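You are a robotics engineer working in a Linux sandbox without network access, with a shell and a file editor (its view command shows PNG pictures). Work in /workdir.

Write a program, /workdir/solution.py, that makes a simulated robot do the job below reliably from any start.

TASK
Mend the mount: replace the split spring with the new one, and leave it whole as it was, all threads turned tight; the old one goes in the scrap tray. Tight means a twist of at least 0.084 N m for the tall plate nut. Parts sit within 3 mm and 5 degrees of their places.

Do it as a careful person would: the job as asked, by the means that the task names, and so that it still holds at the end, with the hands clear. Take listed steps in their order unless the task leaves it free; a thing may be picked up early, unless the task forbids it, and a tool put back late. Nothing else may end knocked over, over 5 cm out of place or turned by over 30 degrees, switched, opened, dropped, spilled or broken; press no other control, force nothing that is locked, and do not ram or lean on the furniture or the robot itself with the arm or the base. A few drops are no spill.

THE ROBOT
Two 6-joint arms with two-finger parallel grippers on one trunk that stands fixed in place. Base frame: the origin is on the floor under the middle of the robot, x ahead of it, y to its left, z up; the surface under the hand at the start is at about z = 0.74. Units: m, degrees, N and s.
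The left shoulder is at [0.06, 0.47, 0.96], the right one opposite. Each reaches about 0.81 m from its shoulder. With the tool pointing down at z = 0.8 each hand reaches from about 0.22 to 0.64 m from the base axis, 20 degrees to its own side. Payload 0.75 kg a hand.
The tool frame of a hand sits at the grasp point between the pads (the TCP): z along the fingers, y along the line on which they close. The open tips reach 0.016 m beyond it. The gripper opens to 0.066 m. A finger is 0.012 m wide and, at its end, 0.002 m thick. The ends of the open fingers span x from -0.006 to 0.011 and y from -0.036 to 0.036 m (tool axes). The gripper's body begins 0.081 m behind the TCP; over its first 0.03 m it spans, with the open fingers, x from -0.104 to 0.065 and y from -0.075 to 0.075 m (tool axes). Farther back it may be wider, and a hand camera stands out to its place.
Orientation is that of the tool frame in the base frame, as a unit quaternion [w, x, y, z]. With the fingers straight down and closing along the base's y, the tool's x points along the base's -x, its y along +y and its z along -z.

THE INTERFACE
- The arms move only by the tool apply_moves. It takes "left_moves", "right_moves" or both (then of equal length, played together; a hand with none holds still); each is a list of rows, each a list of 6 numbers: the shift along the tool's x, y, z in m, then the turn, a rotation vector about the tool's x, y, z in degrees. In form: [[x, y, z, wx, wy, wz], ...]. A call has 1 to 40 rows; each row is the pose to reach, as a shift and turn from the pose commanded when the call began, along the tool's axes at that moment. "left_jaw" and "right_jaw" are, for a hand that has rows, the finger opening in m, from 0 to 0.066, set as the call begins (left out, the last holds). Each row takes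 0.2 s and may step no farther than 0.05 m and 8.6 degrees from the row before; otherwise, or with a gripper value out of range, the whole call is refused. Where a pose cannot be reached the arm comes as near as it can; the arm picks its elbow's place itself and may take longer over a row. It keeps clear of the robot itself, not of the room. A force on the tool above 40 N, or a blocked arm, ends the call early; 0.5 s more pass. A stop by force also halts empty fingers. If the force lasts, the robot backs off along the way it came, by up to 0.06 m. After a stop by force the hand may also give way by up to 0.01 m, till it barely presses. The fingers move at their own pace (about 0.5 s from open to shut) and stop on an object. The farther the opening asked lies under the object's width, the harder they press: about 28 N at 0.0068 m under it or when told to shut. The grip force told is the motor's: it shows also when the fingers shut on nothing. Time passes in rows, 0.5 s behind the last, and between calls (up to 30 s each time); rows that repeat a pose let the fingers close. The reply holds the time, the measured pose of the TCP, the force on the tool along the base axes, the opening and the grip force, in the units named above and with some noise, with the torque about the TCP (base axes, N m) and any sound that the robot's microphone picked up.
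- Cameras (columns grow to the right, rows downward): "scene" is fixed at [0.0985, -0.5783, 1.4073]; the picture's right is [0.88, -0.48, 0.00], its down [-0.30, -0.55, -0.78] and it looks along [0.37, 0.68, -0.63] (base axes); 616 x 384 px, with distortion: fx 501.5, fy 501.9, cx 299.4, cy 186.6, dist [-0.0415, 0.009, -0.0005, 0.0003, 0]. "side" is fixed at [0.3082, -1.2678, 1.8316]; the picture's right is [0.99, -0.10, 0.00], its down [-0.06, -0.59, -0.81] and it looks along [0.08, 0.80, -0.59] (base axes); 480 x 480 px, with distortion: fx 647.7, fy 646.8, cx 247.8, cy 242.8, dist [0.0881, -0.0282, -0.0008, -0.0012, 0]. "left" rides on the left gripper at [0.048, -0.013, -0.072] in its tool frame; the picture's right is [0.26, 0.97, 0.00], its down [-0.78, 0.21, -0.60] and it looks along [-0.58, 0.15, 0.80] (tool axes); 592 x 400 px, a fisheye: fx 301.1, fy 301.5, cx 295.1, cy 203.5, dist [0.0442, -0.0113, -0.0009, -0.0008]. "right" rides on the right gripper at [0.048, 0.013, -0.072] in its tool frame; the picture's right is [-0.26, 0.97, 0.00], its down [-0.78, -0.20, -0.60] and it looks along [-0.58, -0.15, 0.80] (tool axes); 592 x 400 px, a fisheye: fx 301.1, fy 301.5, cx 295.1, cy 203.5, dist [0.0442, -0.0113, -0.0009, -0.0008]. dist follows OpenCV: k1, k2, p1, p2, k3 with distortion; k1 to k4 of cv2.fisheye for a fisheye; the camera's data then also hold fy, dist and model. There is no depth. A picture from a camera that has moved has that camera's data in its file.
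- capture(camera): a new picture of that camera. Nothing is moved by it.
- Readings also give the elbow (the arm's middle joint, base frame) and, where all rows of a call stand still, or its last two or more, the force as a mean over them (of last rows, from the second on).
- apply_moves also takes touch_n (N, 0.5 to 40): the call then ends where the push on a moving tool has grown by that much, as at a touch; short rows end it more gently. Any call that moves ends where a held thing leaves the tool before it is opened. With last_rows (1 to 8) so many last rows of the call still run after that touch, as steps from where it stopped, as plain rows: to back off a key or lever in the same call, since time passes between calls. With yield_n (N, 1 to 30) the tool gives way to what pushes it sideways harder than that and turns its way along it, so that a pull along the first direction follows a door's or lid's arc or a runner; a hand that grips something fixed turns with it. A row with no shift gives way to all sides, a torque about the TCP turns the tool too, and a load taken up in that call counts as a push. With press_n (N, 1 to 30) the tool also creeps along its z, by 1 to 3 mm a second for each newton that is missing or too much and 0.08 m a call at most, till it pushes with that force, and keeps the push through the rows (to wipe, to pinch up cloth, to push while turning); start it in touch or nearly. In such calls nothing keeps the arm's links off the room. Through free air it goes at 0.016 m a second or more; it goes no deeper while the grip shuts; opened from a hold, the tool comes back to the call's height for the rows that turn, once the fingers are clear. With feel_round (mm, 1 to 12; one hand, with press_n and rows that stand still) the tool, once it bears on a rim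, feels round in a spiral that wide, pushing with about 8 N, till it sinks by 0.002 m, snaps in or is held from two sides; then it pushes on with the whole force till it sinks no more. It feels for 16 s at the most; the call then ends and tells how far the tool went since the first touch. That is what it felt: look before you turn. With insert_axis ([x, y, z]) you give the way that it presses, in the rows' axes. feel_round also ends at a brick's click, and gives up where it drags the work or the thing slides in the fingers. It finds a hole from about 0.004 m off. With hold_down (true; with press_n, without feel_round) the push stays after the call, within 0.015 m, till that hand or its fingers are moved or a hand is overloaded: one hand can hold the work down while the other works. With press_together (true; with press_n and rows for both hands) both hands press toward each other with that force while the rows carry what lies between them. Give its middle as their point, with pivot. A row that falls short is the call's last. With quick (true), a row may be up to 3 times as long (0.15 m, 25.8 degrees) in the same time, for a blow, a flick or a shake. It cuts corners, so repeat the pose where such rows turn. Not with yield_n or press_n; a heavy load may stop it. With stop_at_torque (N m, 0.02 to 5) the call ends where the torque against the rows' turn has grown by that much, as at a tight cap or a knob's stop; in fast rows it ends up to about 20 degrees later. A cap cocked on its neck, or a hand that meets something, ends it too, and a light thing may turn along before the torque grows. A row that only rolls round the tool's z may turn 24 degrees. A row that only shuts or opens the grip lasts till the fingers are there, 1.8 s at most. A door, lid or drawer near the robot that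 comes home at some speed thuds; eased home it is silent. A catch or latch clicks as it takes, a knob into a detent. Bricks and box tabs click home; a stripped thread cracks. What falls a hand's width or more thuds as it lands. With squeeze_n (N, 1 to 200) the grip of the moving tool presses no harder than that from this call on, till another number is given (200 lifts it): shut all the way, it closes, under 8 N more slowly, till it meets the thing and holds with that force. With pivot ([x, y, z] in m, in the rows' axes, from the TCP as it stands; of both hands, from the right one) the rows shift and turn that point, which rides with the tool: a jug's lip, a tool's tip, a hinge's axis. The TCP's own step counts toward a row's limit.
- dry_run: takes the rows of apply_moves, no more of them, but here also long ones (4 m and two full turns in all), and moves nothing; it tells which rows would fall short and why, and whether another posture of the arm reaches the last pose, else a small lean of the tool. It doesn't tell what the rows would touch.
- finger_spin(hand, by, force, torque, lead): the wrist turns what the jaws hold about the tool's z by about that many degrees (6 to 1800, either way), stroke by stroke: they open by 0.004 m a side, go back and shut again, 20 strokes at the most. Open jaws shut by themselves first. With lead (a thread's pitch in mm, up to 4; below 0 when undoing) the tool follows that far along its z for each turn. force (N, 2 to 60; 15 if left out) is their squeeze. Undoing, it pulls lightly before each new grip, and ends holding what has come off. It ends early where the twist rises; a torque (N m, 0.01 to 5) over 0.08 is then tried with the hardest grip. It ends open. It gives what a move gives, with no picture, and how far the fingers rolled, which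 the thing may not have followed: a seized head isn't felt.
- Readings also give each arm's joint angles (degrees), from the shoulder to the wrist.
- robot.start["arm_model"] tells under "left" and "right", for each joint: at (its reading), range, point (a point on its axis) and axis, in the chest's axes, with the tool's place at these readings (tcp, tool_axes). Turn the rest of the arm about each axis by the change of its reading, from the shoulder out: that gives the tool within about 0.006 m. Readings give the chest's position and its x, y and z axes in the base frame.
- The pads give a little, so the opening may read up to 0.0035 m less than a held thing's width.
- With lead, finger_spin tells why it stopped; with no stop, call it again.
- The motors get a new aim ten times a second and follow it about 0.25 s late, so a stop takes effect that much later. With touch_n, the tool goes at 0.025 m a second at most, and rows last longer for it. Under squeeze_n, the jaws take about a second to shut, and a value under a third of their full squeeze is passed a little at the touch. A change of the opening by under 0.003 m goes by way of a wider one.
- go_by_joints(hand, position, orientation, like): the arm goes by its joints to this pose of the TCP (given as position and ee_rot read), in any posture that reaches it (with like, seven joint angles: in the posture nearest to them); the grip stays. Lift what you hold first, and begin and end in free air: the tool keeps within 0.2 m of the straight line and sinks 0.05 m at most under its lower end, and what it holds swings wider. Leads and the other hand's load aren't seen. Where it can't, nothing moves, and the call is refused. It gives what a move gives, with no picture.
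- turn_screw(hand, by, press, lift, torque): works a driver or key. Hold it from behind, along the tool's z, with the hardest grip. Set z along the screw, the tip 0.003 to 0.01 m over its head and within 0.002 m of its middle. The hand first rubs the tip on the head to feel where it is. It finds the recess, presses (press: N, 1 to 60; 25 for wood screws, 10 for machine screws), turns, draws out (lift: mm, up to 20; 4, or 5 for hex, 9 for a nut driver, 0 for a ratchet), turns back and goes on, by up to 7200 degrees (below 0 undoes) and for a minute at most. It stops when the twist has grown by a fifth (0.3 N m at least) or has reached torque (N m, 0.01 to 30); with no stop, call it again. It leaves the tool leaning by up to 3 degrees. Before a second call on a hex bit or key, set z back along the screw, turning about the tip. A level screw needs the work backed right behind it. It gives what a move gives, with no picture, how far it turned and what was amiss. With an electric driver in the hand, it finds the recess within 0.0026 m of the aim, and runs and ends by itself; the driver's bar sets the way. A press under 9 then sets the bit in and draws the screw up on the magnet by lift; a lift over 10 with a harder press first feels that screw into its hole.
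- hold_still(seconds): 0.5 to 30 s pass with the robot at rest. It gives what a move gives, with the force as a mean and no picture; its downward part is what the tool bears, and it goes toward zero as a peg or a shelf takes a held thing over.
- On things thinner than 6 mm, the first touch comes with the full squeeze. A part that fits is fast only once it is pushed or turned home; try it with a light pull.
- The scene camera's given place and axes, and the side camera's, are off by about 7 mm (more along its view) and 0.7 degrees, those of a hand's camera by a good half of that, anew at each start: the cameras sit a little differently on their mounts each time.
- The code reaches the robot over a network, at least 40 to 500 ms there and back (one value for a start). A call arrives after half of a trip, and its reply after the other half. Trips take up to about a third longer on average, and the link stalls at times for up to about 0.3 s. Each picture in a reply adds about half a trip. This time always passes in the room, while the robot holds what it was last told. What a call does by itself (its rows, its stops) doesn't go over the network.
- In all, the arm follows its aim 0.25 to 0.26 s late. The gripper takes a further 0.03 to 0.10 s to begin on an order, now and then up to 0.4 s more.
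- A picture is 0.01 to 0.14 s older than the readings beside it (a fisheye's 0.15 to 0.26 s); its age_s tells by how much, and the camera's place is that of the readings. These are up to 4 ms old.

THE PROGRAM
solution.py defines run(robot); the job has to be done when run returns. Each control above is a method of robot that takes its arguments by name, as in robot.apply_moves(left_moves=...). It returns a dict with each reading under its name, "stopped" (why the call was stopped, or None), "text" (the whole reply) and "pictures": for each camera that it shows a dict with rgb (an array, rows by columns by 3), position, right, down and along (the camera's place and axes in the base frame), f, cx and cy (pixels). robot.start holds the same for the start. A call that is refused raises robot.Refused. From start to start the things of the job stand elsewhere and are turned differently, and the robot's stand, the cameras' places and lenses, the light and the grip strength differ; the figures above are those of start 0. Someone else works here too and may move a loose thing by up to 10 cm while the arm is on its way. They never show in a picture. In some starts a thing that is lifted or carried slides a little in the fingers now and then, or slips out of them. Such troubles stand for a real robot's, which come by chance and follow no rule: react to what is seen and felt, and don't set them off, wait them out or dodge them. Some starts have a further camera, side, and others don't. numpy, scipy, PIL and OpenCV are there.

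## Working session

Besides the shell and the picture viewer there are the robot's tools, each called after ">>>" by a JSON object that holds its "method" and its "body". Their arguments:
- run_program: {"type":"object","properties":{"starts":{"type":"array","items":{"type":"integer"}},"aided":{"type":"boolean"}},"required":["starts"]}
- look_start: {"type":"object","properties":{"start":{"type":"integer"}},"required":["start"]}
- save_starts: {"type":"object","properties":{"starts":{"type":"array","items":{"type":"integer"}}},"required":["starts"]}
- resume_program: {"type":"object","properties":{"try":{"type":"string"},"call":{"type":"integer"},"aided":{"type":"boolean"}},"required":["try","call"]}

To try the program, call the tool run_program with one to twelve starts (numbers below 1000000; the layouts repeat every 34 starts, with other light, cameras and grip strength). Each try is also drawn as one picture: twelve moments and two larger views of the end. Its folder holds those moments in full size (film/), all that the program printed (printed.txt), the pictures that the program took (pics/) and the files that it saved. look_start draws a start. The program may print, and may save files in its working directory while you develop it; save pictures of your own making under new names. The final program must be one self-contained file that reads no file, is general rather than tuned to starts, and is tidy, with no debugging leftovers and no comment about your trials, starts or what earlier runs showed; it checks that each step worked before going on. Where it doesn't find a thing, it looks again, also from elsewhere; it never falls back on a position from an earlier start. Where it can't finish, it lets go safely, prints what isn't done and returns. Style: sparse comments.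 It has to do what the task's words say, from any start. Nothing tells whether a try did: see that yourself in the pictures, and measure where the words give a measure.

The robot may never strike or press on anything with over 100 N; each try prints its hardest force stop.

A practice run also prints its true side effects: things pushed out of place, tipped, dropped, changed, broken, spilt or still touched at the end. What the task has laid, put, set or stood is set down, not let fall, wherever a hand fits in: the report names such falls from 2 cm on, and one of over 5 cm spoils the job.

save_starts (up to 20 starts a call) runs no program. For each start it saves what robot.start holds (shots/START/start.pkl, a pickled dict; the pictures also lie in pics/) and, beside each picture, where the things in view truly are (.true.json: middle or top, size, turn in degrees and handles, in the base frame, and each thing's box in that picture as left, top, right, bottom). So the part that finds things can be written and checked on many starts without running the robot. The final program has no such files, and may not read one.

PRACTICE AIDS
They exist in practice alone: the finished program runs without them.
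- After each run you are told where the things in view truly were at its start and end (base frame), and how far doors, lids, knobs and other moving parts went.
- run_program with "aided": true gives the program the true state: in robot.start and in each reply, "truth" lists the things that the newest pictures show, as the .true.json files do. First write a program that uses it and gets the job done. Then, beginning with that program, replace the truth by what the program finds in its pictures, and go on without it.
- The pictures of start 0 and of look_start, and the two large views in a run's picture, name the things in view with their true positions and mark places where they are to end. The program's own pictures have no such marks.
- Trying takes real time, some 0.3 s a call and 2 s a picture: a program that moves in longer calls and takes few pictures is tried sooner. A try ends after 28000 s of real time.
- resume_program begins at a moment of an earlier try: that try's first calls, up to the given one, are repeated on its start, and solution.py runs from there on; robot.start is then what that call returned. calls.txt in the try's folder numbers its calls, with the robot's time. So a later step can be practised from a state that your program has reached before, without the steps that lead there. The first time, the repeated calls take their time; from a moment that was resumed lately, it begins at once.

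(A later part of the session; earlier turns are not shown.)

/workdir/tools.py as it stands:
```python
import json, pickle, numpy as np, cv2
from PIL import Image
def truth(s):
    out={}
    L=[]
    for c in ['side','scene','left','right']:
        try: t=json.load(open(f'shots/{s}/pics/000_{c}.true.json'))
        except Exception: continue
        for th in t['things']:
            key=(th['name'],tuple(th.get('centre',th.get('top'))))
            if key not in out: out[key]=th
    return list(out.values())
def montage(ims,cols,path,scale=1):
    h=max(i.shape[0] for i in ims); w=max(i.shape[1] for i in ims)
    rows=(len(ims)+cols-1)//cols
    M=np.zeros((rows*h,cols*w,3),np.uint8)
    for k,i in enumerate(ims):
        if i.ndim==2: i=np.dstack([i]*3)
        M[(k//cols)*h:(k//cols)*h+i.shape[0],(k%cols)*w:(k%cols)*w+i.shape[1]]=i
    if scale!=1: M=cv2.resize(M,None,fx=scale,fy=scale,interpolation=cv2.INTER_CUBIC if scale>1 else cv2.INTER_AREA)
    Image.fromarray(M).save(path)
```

View /workdir/tmp/a.png

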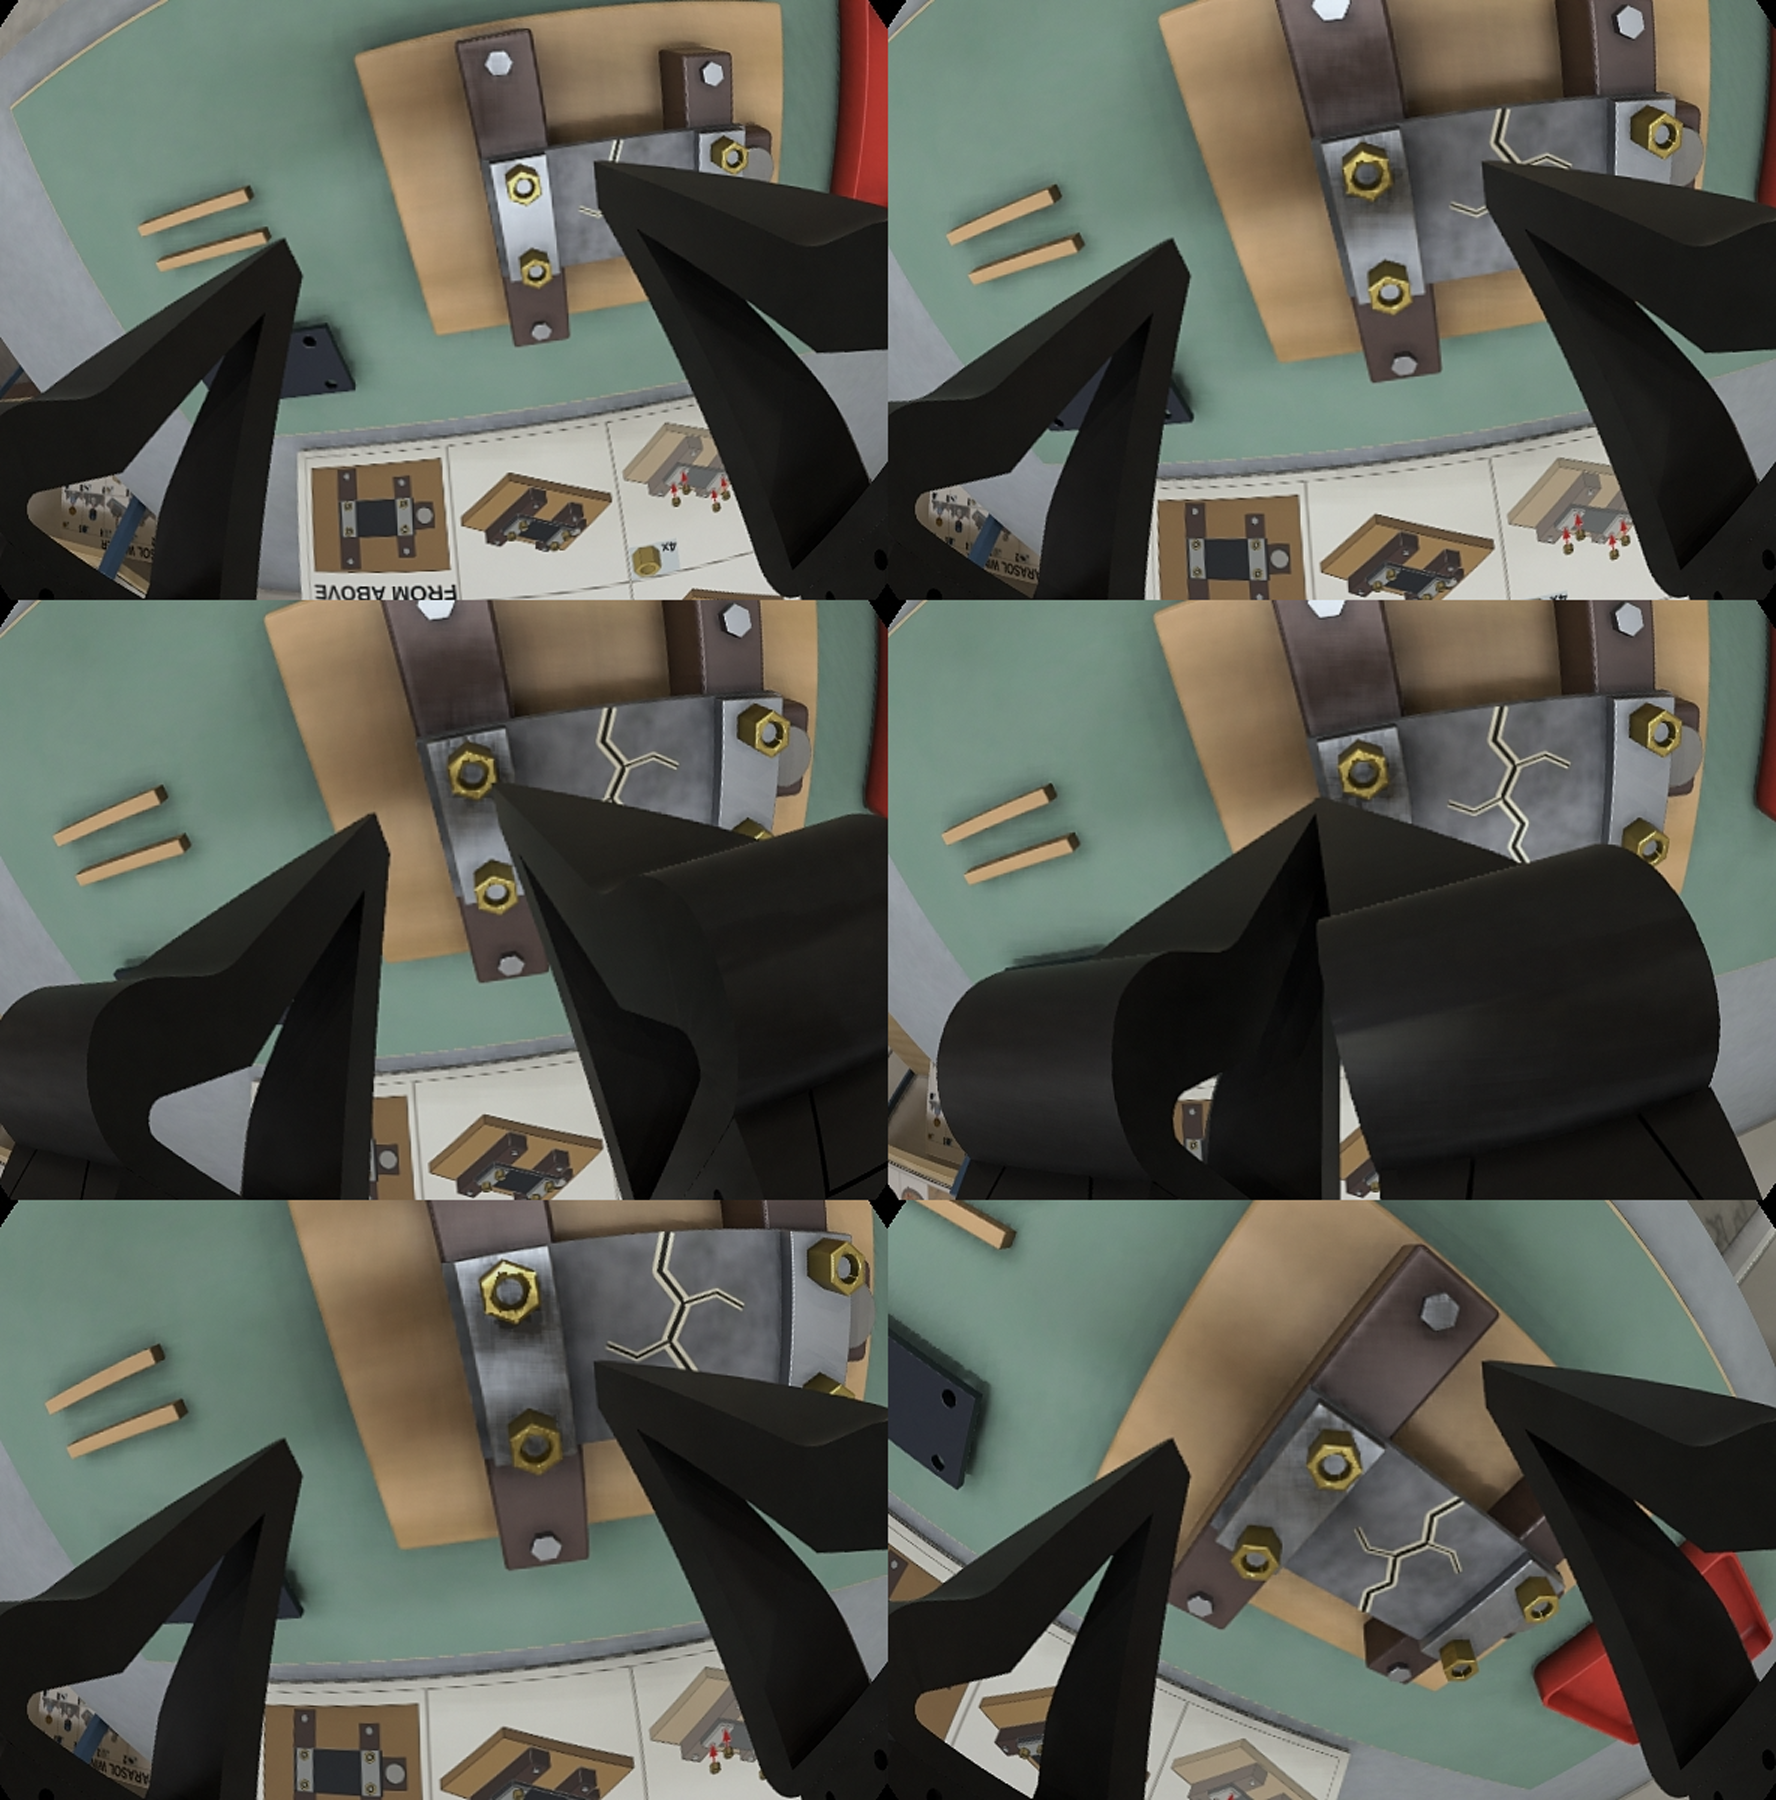

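View /workdir/tmp/b.png

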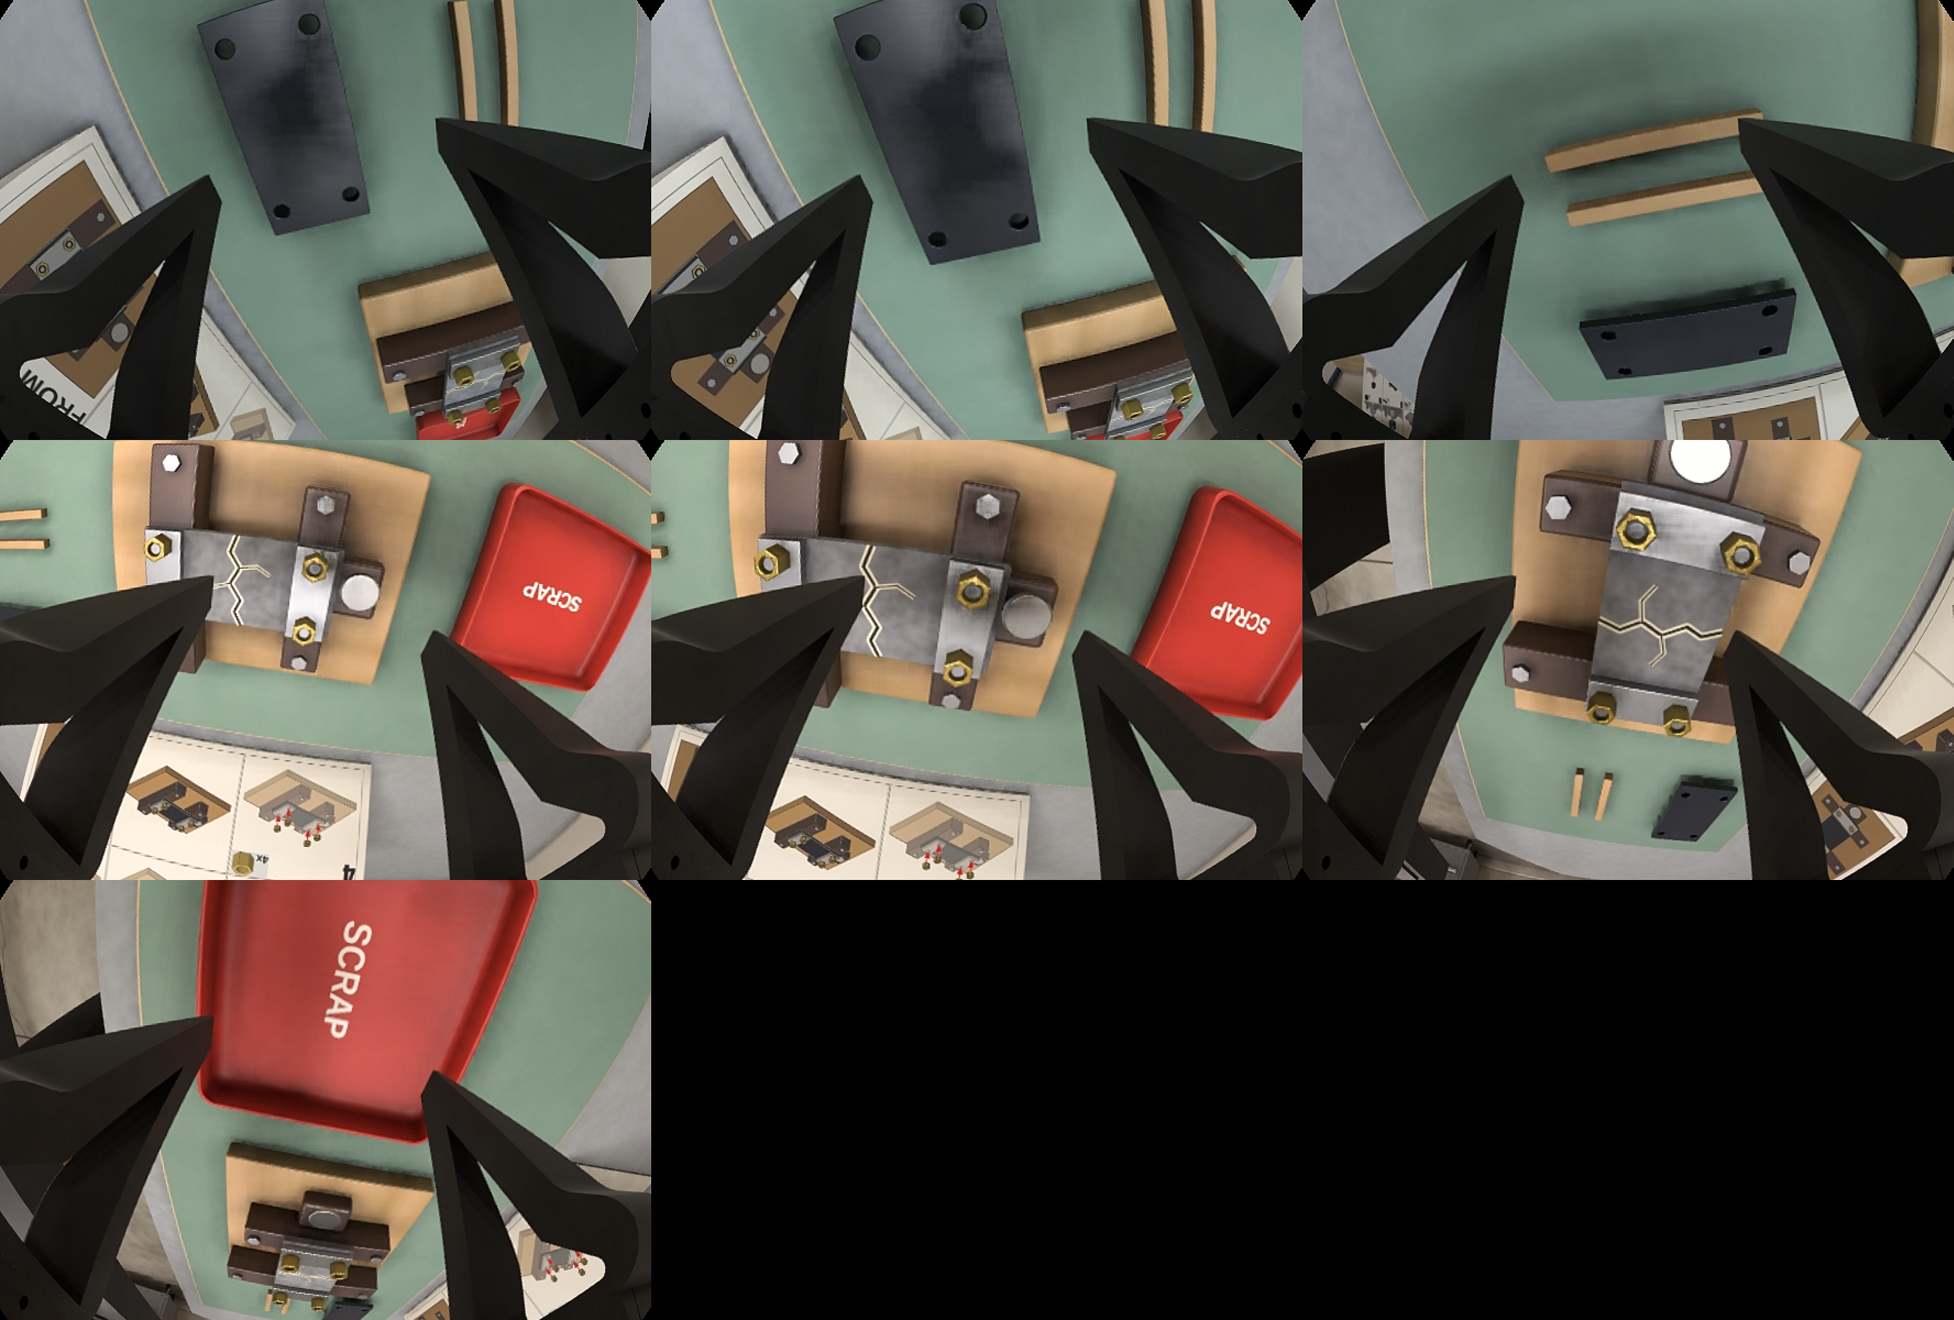

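```bash
cd /workdir; python3 -c "
from tools import *
L=pickle.load(open('runs/003_start0/log.pkl','rb'))
def z(i,x0,y0,w,h,k): return cv2.resize(L[i][3]['rgb'][y0:y0+h,x0:x0+w],None,fx=k,fy=k,interpolation=cv2.INTER_CUBIC)
montage([z(4,270,0,320,260,3),z(5,150,0,320,260,3),z(11,150,0,320,300,3),z(10,60,0,320,260,3)],2,'tmp/a.png')
"
```

```text
(no output)
```

View /workdir/tmp/a.png

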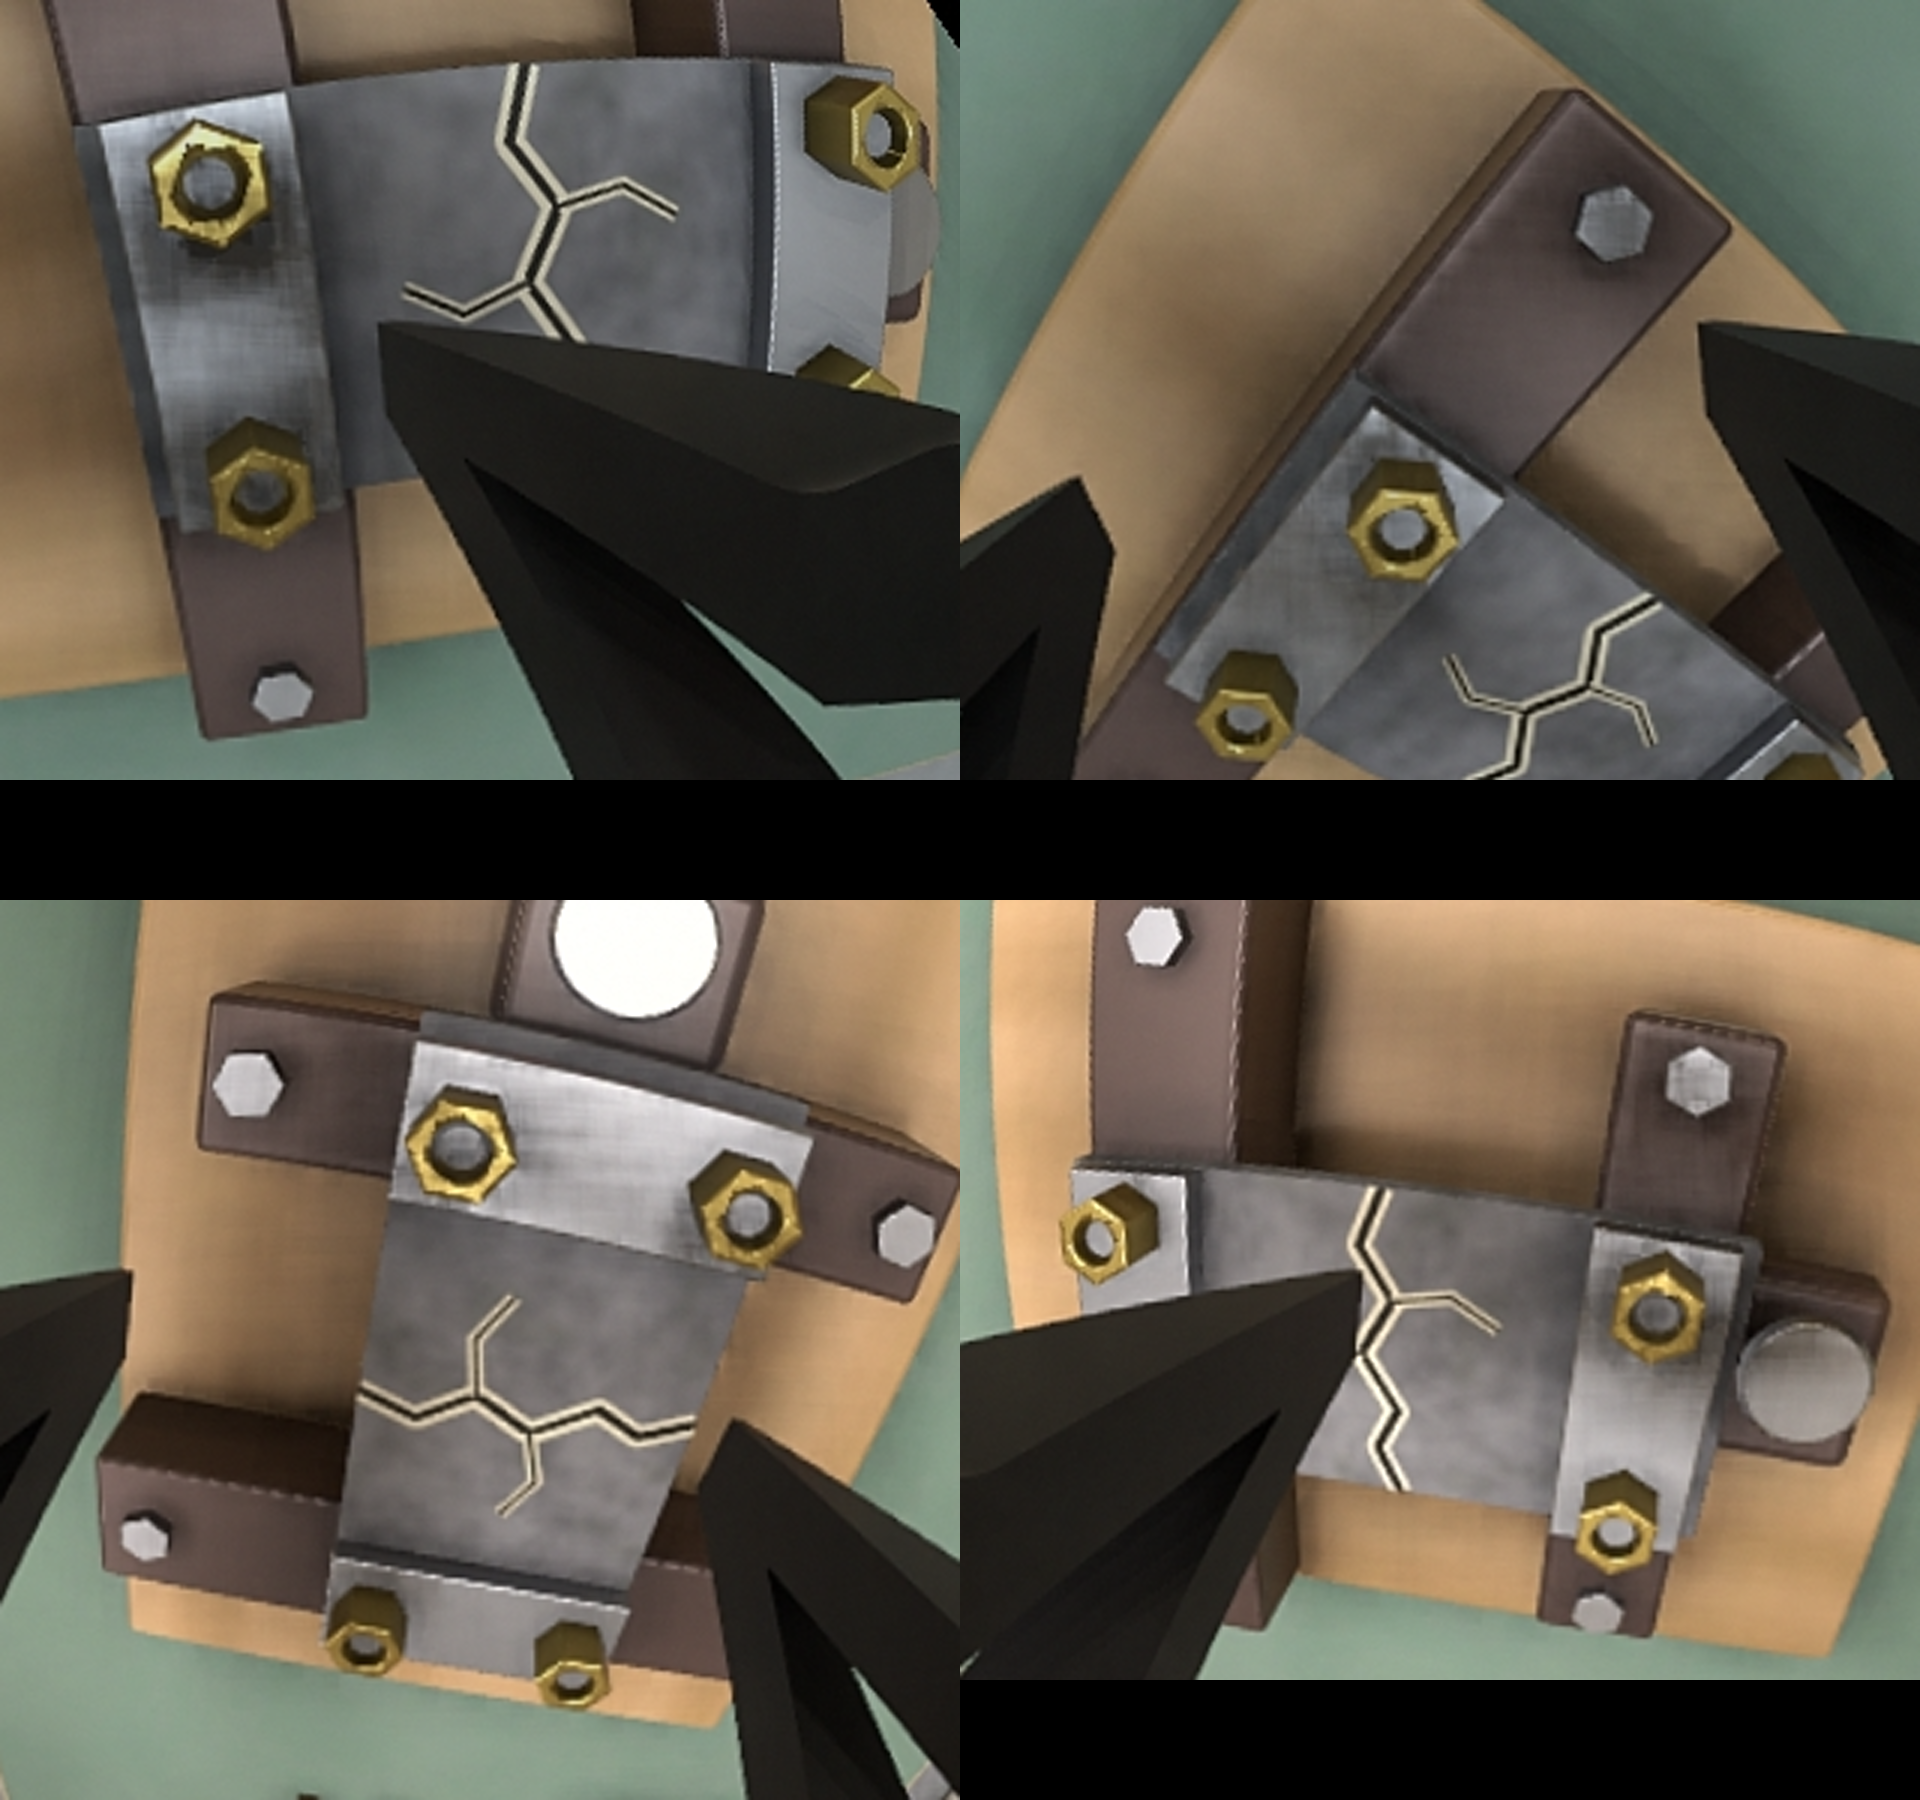

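```bash
cd /workdir; cat > geo.py <<'E'
import numpy as np, cv2
from scipy.spatial.transform import Rotation as Rot
from scipy.optimize import least_squares
def proj(pic,R,t,P):
    q=(np.atleast_2d(P)-t)@R
    r=np.hypot(q[:,0],q[:,1])+1e-12
    th=np.arctan2(r,q[:,2]); k=pic['dist']; t2=th*th
    s=th*(1+t2*(k[0]+t2*(k[1]+t2*(k[2]+t2*k[3]))))/r
    return np.c_[pic['f']*s*q[:,0]+pic['cx'],pic['fy']*s*q[:,1]+pic['cy']]
def rays(pic,uv):
    uv=np.atleast_2d(uv)
    x=(uv[:,0]-pic['cx'])/pic['f']; y=(uv[:,1]-pic['cy'])/pic['fy']
    d=np.hypot(x,y)+1e-12; th=d.copy(); k=pic['dist']
    for _ in range(10):
        t2=th*th; th=d/(1+t2*(k[0]+t2*(k[1]+t2*(k[2]+t2*k[3]))))
    return np.c_[np.sin(th)*x/d,np.sin(th)*y/d,np.cos(th)]
def campose(pic):
    R=np.c_[pic['right'],pic['down'],pic['along']]
    return Rot.from_matrix(R).as_matrix(),np.array(pic['position'])*1e3
E
cat > t1.py <<'E'
from geo import *
import pickle
L=pickle.load(open('runs/003_start0/log.pkl','rb'))
O=np.array([445,20,0])
def run(i,x0,y0,mx,my,known,unk):
    pic=L[i][3]; R0,t0=campose(pic); t0=t0-O
    f=lambda p:np.array([(p[0]-mx+.5)/3-.5+x0,(p[1]-my+.5)/3-.5+y0])
    P=np.array([k[0] for k in known],float); uv=np.array([f(k[1]) for k in known])
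    res=lambda x:(proj(pic,Rot.from_rotvec(x[:3]).as_matrix()@R0,t0+x[3:],P)-uv).ravel()
    s=least_squares(res,np.zeros(6)); print(i,np.degrees(s.x[:3]).round(2),s.x[3:].round(1),res(s.x).round(1))
    R=Rot.from_rotvec(s.x[:3]).as_matrix()@R0; t=t0+s.x[3:]
    for n,p,z in unk:
        d=R@rays(pic,f(p))[0]
        if isinstance(z,tuple): print(n,(t+d*(z[1]-t[z[0]])/d[z[0]]).round(1))
        else: print(n,(t+d*(z-t[2])/d[2]).round(1))
run(11,150,0,0,900,[((-20,46,820),(461,1148)),((20,46,820),(748,1219)),((-20,-46,820),(364,1645)),((20,-46,820),(572,1679)),((-29,61.5,803),(421,1011)),((29,61.5,803),(809,1105)),((-29,58,809),(415,1040)),((29,58,809),(813,1138)),((-29,34,809),(389,1197)),((-29,-34,809),(333,1555)),((29,-34,809),(628,1610))],
 [('b',(247,1082),801),('b',(905,1235),801),('b',(145,1537),801),('sr',(213,995),797),('sr',(199,1148),797),('sr',(910,1302),797),('lr',(98,1457),797),('lr',(104,1572),797),('lrb',(142,1392),(1,-31)),('base',(132,1630),(1,-110)),('base',(718,1728),(1,-110)),('disc',(637,942),797),('discr',(555,942),797),('blk',(493,1015),790),('blk',(722,1068),790)])
run(10,60,0,960,900,[((-20,46,820),(1657,1315)),((20,46,820),(1616,1532)),((-20,-46,820),(1097,1240)),((-29,58,809),(1741,1250)),((-29,34,809),(1595,1230)),((-29,-58,809),(1071,1170)),((29,34,809),(1553,1537)),((29,61.5,803),(1695,1537))],
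 [('b',(1155,936),801),('b',(1698,1083),801),('b',(1597,1613),801),('sr',(1627,1018),797),('sr',(1785,1045),797),('sr',(1538,1622),797),('sr',(1655,1637),797),('base',(1830,1655),(1,110)),('disc',(1806,1380),797),('discr',(1872,1380),797),('blk',(1887,1300),790),('blk',(1845,1465),790),('lr',(1263,1630),797)])
E
python3 t1.py
```

```text
11 [-1.2   3.4  -4.54] [ 9.6  5.1 -2.7] [-0.3  0.8  0.1  0.  -0.1  0.5 -0.2  1.3  0.9 -0.3 -0.5  0.3  0.2 -0.6
 -0.3 -0.5 -0.5  0.6 -0.2 -1.1  0.9 -1.1]
b [-53.7  46.3 801. ]
b [ 53.3  46.4 801. ]
b [-68.4 -46.5 801. ]
sr [-61.6  58.5 797. ]
sr [-61.5  33.6 797. ]
sr [ 61.5  34.4 797. ]
lr [-79.7 -31.5 797. ]
lr [-79.8 -62.6 797. ]
lrb [-79.3 -31.  771.1]
base [ -84.6 -110.   768.8]
base [  86.2 -110.   766.6]
disc [ -1.1  77.8 797. ]
discr [-12.6  74.9 797. ]
blk [-19.2  61.5 790. ]
blk [ 18.   62.1 790. ]
10 [-1.    4.77 -4.42] [7.2 8.2 3.3] [ 0.5 -0.4  0.5  1.1  0.2  0.8  0.7  0.6 -0.6 -1.4  0.4  0.2 -1.4 -1.1
 -0.5  0.3]
b [-69.  -47.1 801. ]
b [-53.2  46.3 801. ]
b [ 52.   45.8 801. ]
sr [-61.4  33.5 797. ]
sr [-61.9  59.1 797. ]
sr [ 59.9  33.7 797. ]
sr [ 59.4  59.3 797. ]
base [ 81.  110.  768.2]
disc [ -4.7  76.2 797. ]
discr [ -7.1  88.4 797. ]
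blk [-20.8  89.1 790. ]
blk [ 14.6  90.5 790. ]
lr [ 75.1 -29.5 797. ]
```

```bash
cd /workdir; cat > vis0.py <<'E'
import numpy as np, cv2
from scipy.spatial.transform import Rotation as Rot
from scipy.optimize import least_squares
from geo import *

def box(x0,x1,y0,y1): return np.array([[x0,y0],[x1,y0],[x1,y1],[x0,y1]],float)
def ngon(n,r,c=(0,0),a=0):
    t=np.radians(a)+np.arange(n)*2*np.pi/n
    return np.c_[np.cos(t),np.sin(t)]*r+c
class Solid:
    def __init__(s,name,mat,poly,z0,z1,rnd=0.,step=3.):
        s.name,s.mat,s.poly,s.z0,s.z1,s.rnd,s.step=name,mat,poly,z0,z1,rnd,step
        e=np.roll(poly,-1,0)-poly; n=np.c_[e[:,1],-e[:,0]]; n/=np.linalg.norm(n,axis=1)[:,None]
        s.N=np.vstack([np.c_[n,np.zeros(len(n))],[0,0,1],[0,0,-1]])
        s.D=np.r_[(n*poly).sum(1),z1,-z0]
        s.n=n
    def samples(s,counts=None):
        m=s.n+np.roll(s.n,1,0); m/= (m*s.n).sum(1)[:,None]
        p=s.poly-s.rnd*m; q=np.roll(p,-1,0); zs=(s.z1-s.rnd,s.z0)
        segs=[(np.r_[a,z],np.r_[b,z]) for z in zs for a,b in zip(p,q)]
        if len(p)<=6: segs+=[(np.r_[a,zs[1]],np.r_[a,zs[0]]) for a in p]
        if counts is None: counts=[max(1,int(np.linalg.norm(b-a)/s.step)) for a,b in segs]
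        P=np.vstack([a+(b-a)*((np.arange(c)+.5)/c)[:,None] for (a,b),c in zip(segs,counts)])
        T=np.vstack([np.tile((b-a)/np.linalg.norm(b-a),(c,1)) for (a,b),c in zip(segs,counts)])
        return P,T,counts
def cast(solids,o,d):
    best=np.full(len(d),np.inf); who=np.full(len(d),-1)
    for i,s in enumerate(solids):
        den=d@s.N.T; num=s.D-s.N@o
        with np.errstate(divide='ignore',invalid='ignore'): t=num/den
        tin=np.where(den<0,t,0).max(1); tout=np.where(den>0,t,np.inf).min(1)
        h=(tin<tout)&(tin<best)&(tin>0)
        best[h]=tin[h]; who[h]=i
    return who,best
PAR=dict(bx=85.,by=110.,bz=16.,br=0.5,lx=80.,lw=15.5,ly=-46.5,sx=61.,sw=12.5,sy=46.,rz=46.,rr=1.5,
  lbx=68.,lby=-46.,sbx=53.,sby=46.,bh=4.,bR=4.6,kx=18.,ky0=58.,ky1=92.,kz=40.,dy=77.,dR=12.,dz=44.,
  tx0=-50.,tx1=-22.,tw=3.5,ty0=-278.,ty1=-200.,tz=9.,
  hx=29.,hy=61.5,py=46.,pw=12.,nx=20.,ny=46.,nR=7.5,nz=69.,nr=.3,ox=15.,oy=0.,oX=170.,oY=370.,
  ex=95.,ey=-240.,ez=15.,ew=29.,el=61.5)
def model(p):
    S=[Solid('board','green',box(p['ox']-p['oX'],p['ox']+p['oX'],p['oy']-p['oY'],p['oy']+p['oY']),-11,0,0,1e3),
     Solid('base','wood',box(-p['bx'],p['bx'],-p['by'],p['by']),0,p['bz'],p['br']),
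     Solid('long','rail',box(-p['lx'],p['lx'],p['ly']-p['lw'],p['ly']+p['lw']),p['bz'],p['rz'],p['rr']),
     Solid('short','rail',box(-p['sx'],p['sx'],p['sy']-p['sw'],p['sy']+p['sw']),p['bz'],p['rz'],p['rr']),
     Solid('block','rail',box(-p['kx'],p['kx'],p['ky0'],p['ky1']),p['bz'],p['kz'],p['rr']),
     Solid('disc','steel',ngon(24,p['dR'],(0,p['dy'])),p['kz'],p['dz']),
     Solid('old','steel',box(-p['hx'],p['hx'],-p['hy'],p['hy']),p['rz'],52),
     Solid('new','black',box(p['ex']-p['ew'],p['ex']+p['ew'],p['ey']-p['el'],p['ey']+p['el']),9,p['ez'])]
    for s in(-1,1):
        S.append(Solid('bolt','steel',ngon(6,p['bR'],(s*p['lbx'],p['lby']),BA),p['rz'],p['rz']+p['bh'],0,2))
        S.append(Solid('bolt','steel',ngon(6,p['bR'],(s*p['sbx'],p['sby']),BB),p['rz'],p['rz']+p['bh'],0,2))
        S.append(Solid('plate','steel',box(-p['hx'],p['hx'],s*p['py']-p['pw'],s*p['py']+p['pw']),52,58))
        for u in(-1,1): S.append(Solid('nut','brass',ngon(6,p['nR'],(u*p['nx'],s*p['ny']),0),58,p['nz'],p['nr'],2))
    for x in(p['tx0'],p['tx1']): S.append(Solid('stick','wood',box(x-p['tw'],x+p['tw'],p['ty0'],p['ty1']),0,p['tz'],0))
    return S
BA=30;BB=0
COL=dict(green=(112,146,122),wood=(186,146,98),rail=(88,70,68),steel=(135,137,140),brass=(140,118,45),black=(38,38,46))
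def feat(rgb):
    l=np.sqrt(np.asarray(rgb,np.float32)+8)
    l=np.log(np.asarray(rgb,np.float32)+25)
    return np.stack([l.mean(-1)*0.45,(l[...,0]-l[...,1])*1.6,((l[...,0]+l[...,1])/2-l[...,2])*1.1],-1)
def visible(pic,R,t,S):
    out=[]
    H,W=pic['rgb'].shape[:2]
    Ps=[s.samples() for s in S]
    P=np.vstack([p[0] for p in Ps]); T=np.vstack([p[1] for p in Ps]); own=np.concatenate([np.full(len(p[0]),i) for i,p in enumerate(Ps)])
    idx=np.arange(len(P))
    uv=proj(pic,R,t,P); tv=proj(pic,R,t,P+.1*T)-uv
    ln=np.linalg.norm(tv,axis=1); n=np.c_[tv[:,1],-tv[:,0]]/ln[:,None]
    dist=np.linalg.norm(P-t,axis=1); rnd=np.array([s.rnd for s in S])[own]
    ok=(uv[:,0]>6)&(uv[:,0]<W-7)&(uv[:,1]>6)&(uv[:,1]<H-7)&(ln*10*dist/pic['f']>.3)&(np.hypot(uv[:,0]-pic['cx'],uv[:,1]-pic['cy'])<325)
    idx,uv,n,dist,rnd,own=idx[ok],uv[ok],n[ok],dist[ok],rnd[ok],own[ok]
    rp=rnd*pic['f']/dist
    g=(rp+1.8)[:,None]
    wa,da=cast(S,t,rays(pic,uv+g*n)@R.T); wb,db=cast(S,t,rays(pic,uv-g*n)@R.T); wc,dc=cast(S,t,rays(pic,uv)@R.T)
    flip=wa==own
    n[flip]*=-1; inn=np.where(flip,wa,wb); outw=np.where(flip,wb,wa)
    mats=np.array([s.mat for s in S]+['none'])
    ok=(inn==own)&(outw>=0)&(mats[outw]!=mats[own])&(dc>dist-2.5*rnd-3)
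    return idx[ok],uv[ok]+rp[ok,None]*n[ok],n[ok],own[ok],outw[ok],[p[2] for p in Ps]
def measure(pic,F,uv,n,S,own,outw,reach):
    C=np.array([feat(COL[s.mat]) for s in S]); d=C[outw]-C[own]; mag=np.linalg.norm(d,axis=1); d/=mag[:,None]
    s=np.arange(-reach-1,reach+1.01,.5); tg=np.c_[-n[:,1],n[:,0]]
    prof=0
    for k in(-1.5,0,1.5):
        xy=(uv[:,None]+s[None,:,None]*n[:,None]+k*tg[:,None]).astype(np.float32)
        prof=prof+cv2.remap(F,xy[...,0],xy[...,1],cv2.INTER_LINEAR,borderMode=cv2.BORDER_REPLICATE)/3
    g=((prof[:,4:]-prof[:,:-4])*d[:,None]).sum(-1)/mag[:,None]; s=s[2:-2]
    j=g.argmax(1); jj=np.clip(j,1,len(s)-2); r=np.arange(len(j))
    a,b,c=g[r,jj-1],g[r,jj],g[r,jj+1]
    off=s[jj]+.5*np.clip(.5*(a-c)/np.minimum(a-2*b+c,-1e-6),-1,1)
    return off,(j==jj)&(b>.2)
def darkmask(pic):
    v=cv2.GaussianBlur(pic['rgb'],(5,5),0).max(2); m=(v<0.33*np.percentile(v,70)).astype(np.uint8)
    m=cv2.morphologyEx(m,cv2.MORPH_OPEN,np.ones((5,5),np.uint8))
    n,lab=cv2.connectedComponents(m); keep=[k for k in np.unique(lab[-3]) if k]
    return cv2.dilate(np.isin(lab,keep).astype(np.uint8),np.ones((9,9),np.uint8))>0
def fit(pic,R,t,S,reaches=(14,10,6,4,3,3),mask=None):
    F=feat(cv2.GaussianBlur(pic['rgb'].astype(np.float32),(0,0),.6))
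    P=np.vstack([s.samples()[0] for s in S]); rn=np.array([s.rnd for s in S])
    for reach in reaches:
        idx,uv,n,own,outw,cnt=visible(pic,R,t,S)
        off,ok=measure(pic,F,uv,n,S,own,outw,reach)
        q=uv+off[:,None]*n
        vis=~mask[uv[:,1].astype(int).clip(0,399),uv[:,0].astype(int).clip(0,591)]
        ok&=vis&~mask[q[:,1].astype(int).clip(0,399),q[:,0].astype(int).clip(0,591)]
        idx,q,n,own,outw=idx[ok],q[ok],n[ok],own[ok],outw[ok]
        def res(x):
            tt=t+x[3:]
            return ((proj(pic,Rot.from_rotvec(x[:3]/100).as_matrix()@R,tt,P[idx])-q)*n).sum(1)+rn[own]*pic['f']/np.linalg.norm(P[idx]-tt,axis=1)
        x=least_squares(res,np.zeros(6),loss='cauchy',f_scale=reach/6).x
        r=res(x); R=Rot.from_rotvec(x[:3]/100).as_matrix()@R; t=t+x[3:]
    return R,t,dict(idx=idx,q=q,n=n,own=own,outw=outw,r=r,cnt=cnt,nvis=vis.sum())
def draw(pic,R,t,S,m=None,k=2):
    im=cv2.resize(pic['rgb'],None,fx=k,fy=k,interpolation=cv2.INTER_CUBIC)
    idx,uv,n,own,outw,_=visible(pic,R,t,S)
    for u in uv: cv2.circle(im,tuple(((u+.5)*k-.5).round().astype(int).tolist()),1,(255,0,255),-1)
    if m is not None:
        for u,r in zip(m['q'],m['r']): cv2.circle(im,tuple(((u+.5)*k-.5).round().astype(int).tolist()),1,(0,255,255) if abs(r)<.7 else (255,0,0),-1)
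    return im
E
cat > t2.py <<'E'
from vis0 import *
from tools import *
import time
L=pickle.load(open('runs/003_start0/log.pkl','rb'))
O=np.array([445,20,751]); S=model(PAR); ims=[]; out=[]
for i,l in enumerate(L):
    pic=l[3]; R0,t0=campose(pic); t0=t0-O
    mask=darkmask(pic); best=None; T=time.time()
    for w in ([(-1,4,-4.5)] if l[0]=='left' else [(0,0,0),(2,3,3),(-2,3,3),(2,3,-3),(-2,3,-3),(0,-3,0)]):
        R,t,m=fit(pic,Rot.from_rotvec(np.radians(w)).as_matrix()@R0,t0+([8,6,0] if l[0]=='left' else 0),S,(24,18,14,10,6,4,3),mask=mask)
        sc=(abs(m['r'])<1).sum()
        if best is None or sc>best[0]: best=(sc,R,t,m)
    sc,R,t,m=best
    print(i,l[0],sc,m['nvis'],np.median(abs(m['r'])).round(2),Rot.from_matrix(R@R0.T).as_rotvec(degrees=True).round(2),(t-t0).round(1),round(time.time()-T,1))
    ims.append(draw(pic,R,t,S,m,1.5)); out.append((pic,R,t))
pickle.dump(out,open('tmp/fit0.pkl','wb'))
montage([ims[i] for i in (0,4,6,8,9,11)],2,'tmp/a.png')
E
python3 t2.py
```

```text
0 right 440 726 0.29 [-0.81  1.61  1.69] [11.2 -8.5 -5.6] 4.1
1 right 196 707 0.79 [5.19 5.   0.75] [  5.3 -21.9  19.9] 4.2
2 right 188 588 0.32 [-0.49 -0.49  1.94] [-17.6 -10.1  -6.6] 4.1
3 right 178 469 0.27 [-0.66  1.82  1.69] [-9.4 -9.4 -5.6] 4.1
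4 right 209 508 0.66 [-4.56  1.15  2.68] [  1.5 -13.1 -27.4] 3.6
5 right 355 535 0.43 [-0.92  2.1   1.66] [11.8 -3.1 -4.6] 3.2
6 right 381 755 0.5 [0.31 1.26 1.82] [  4.7   4.3 -11.3] 4.1
7 right 299 574 0.55 [-0.39  1.1   1.68] [ 4.6  6.2 -8.6] 4.2
8 right 154 284 0.29 [-0.44 -4.06  1.16] [-22.4  -1.6 -15.2] 2.9
9 left 180 760 1.02 [-1.22  9.33 -8.35] [27.5 13.5 10.5] 0.7
10 left 353 531 0.28 [-1.98  2.69 -4.4 ] [ 2.9 10.9 -1.8] 0.6
11 left 476 849 0.52 [-1.6   2.81 -4.52] [ 8.3  5.7 -5.6] 0.6
12 left 467 897 0.48 [-2.49  2.24 -3.37] [ 6.9  6.5 -7.5] 0.8
```

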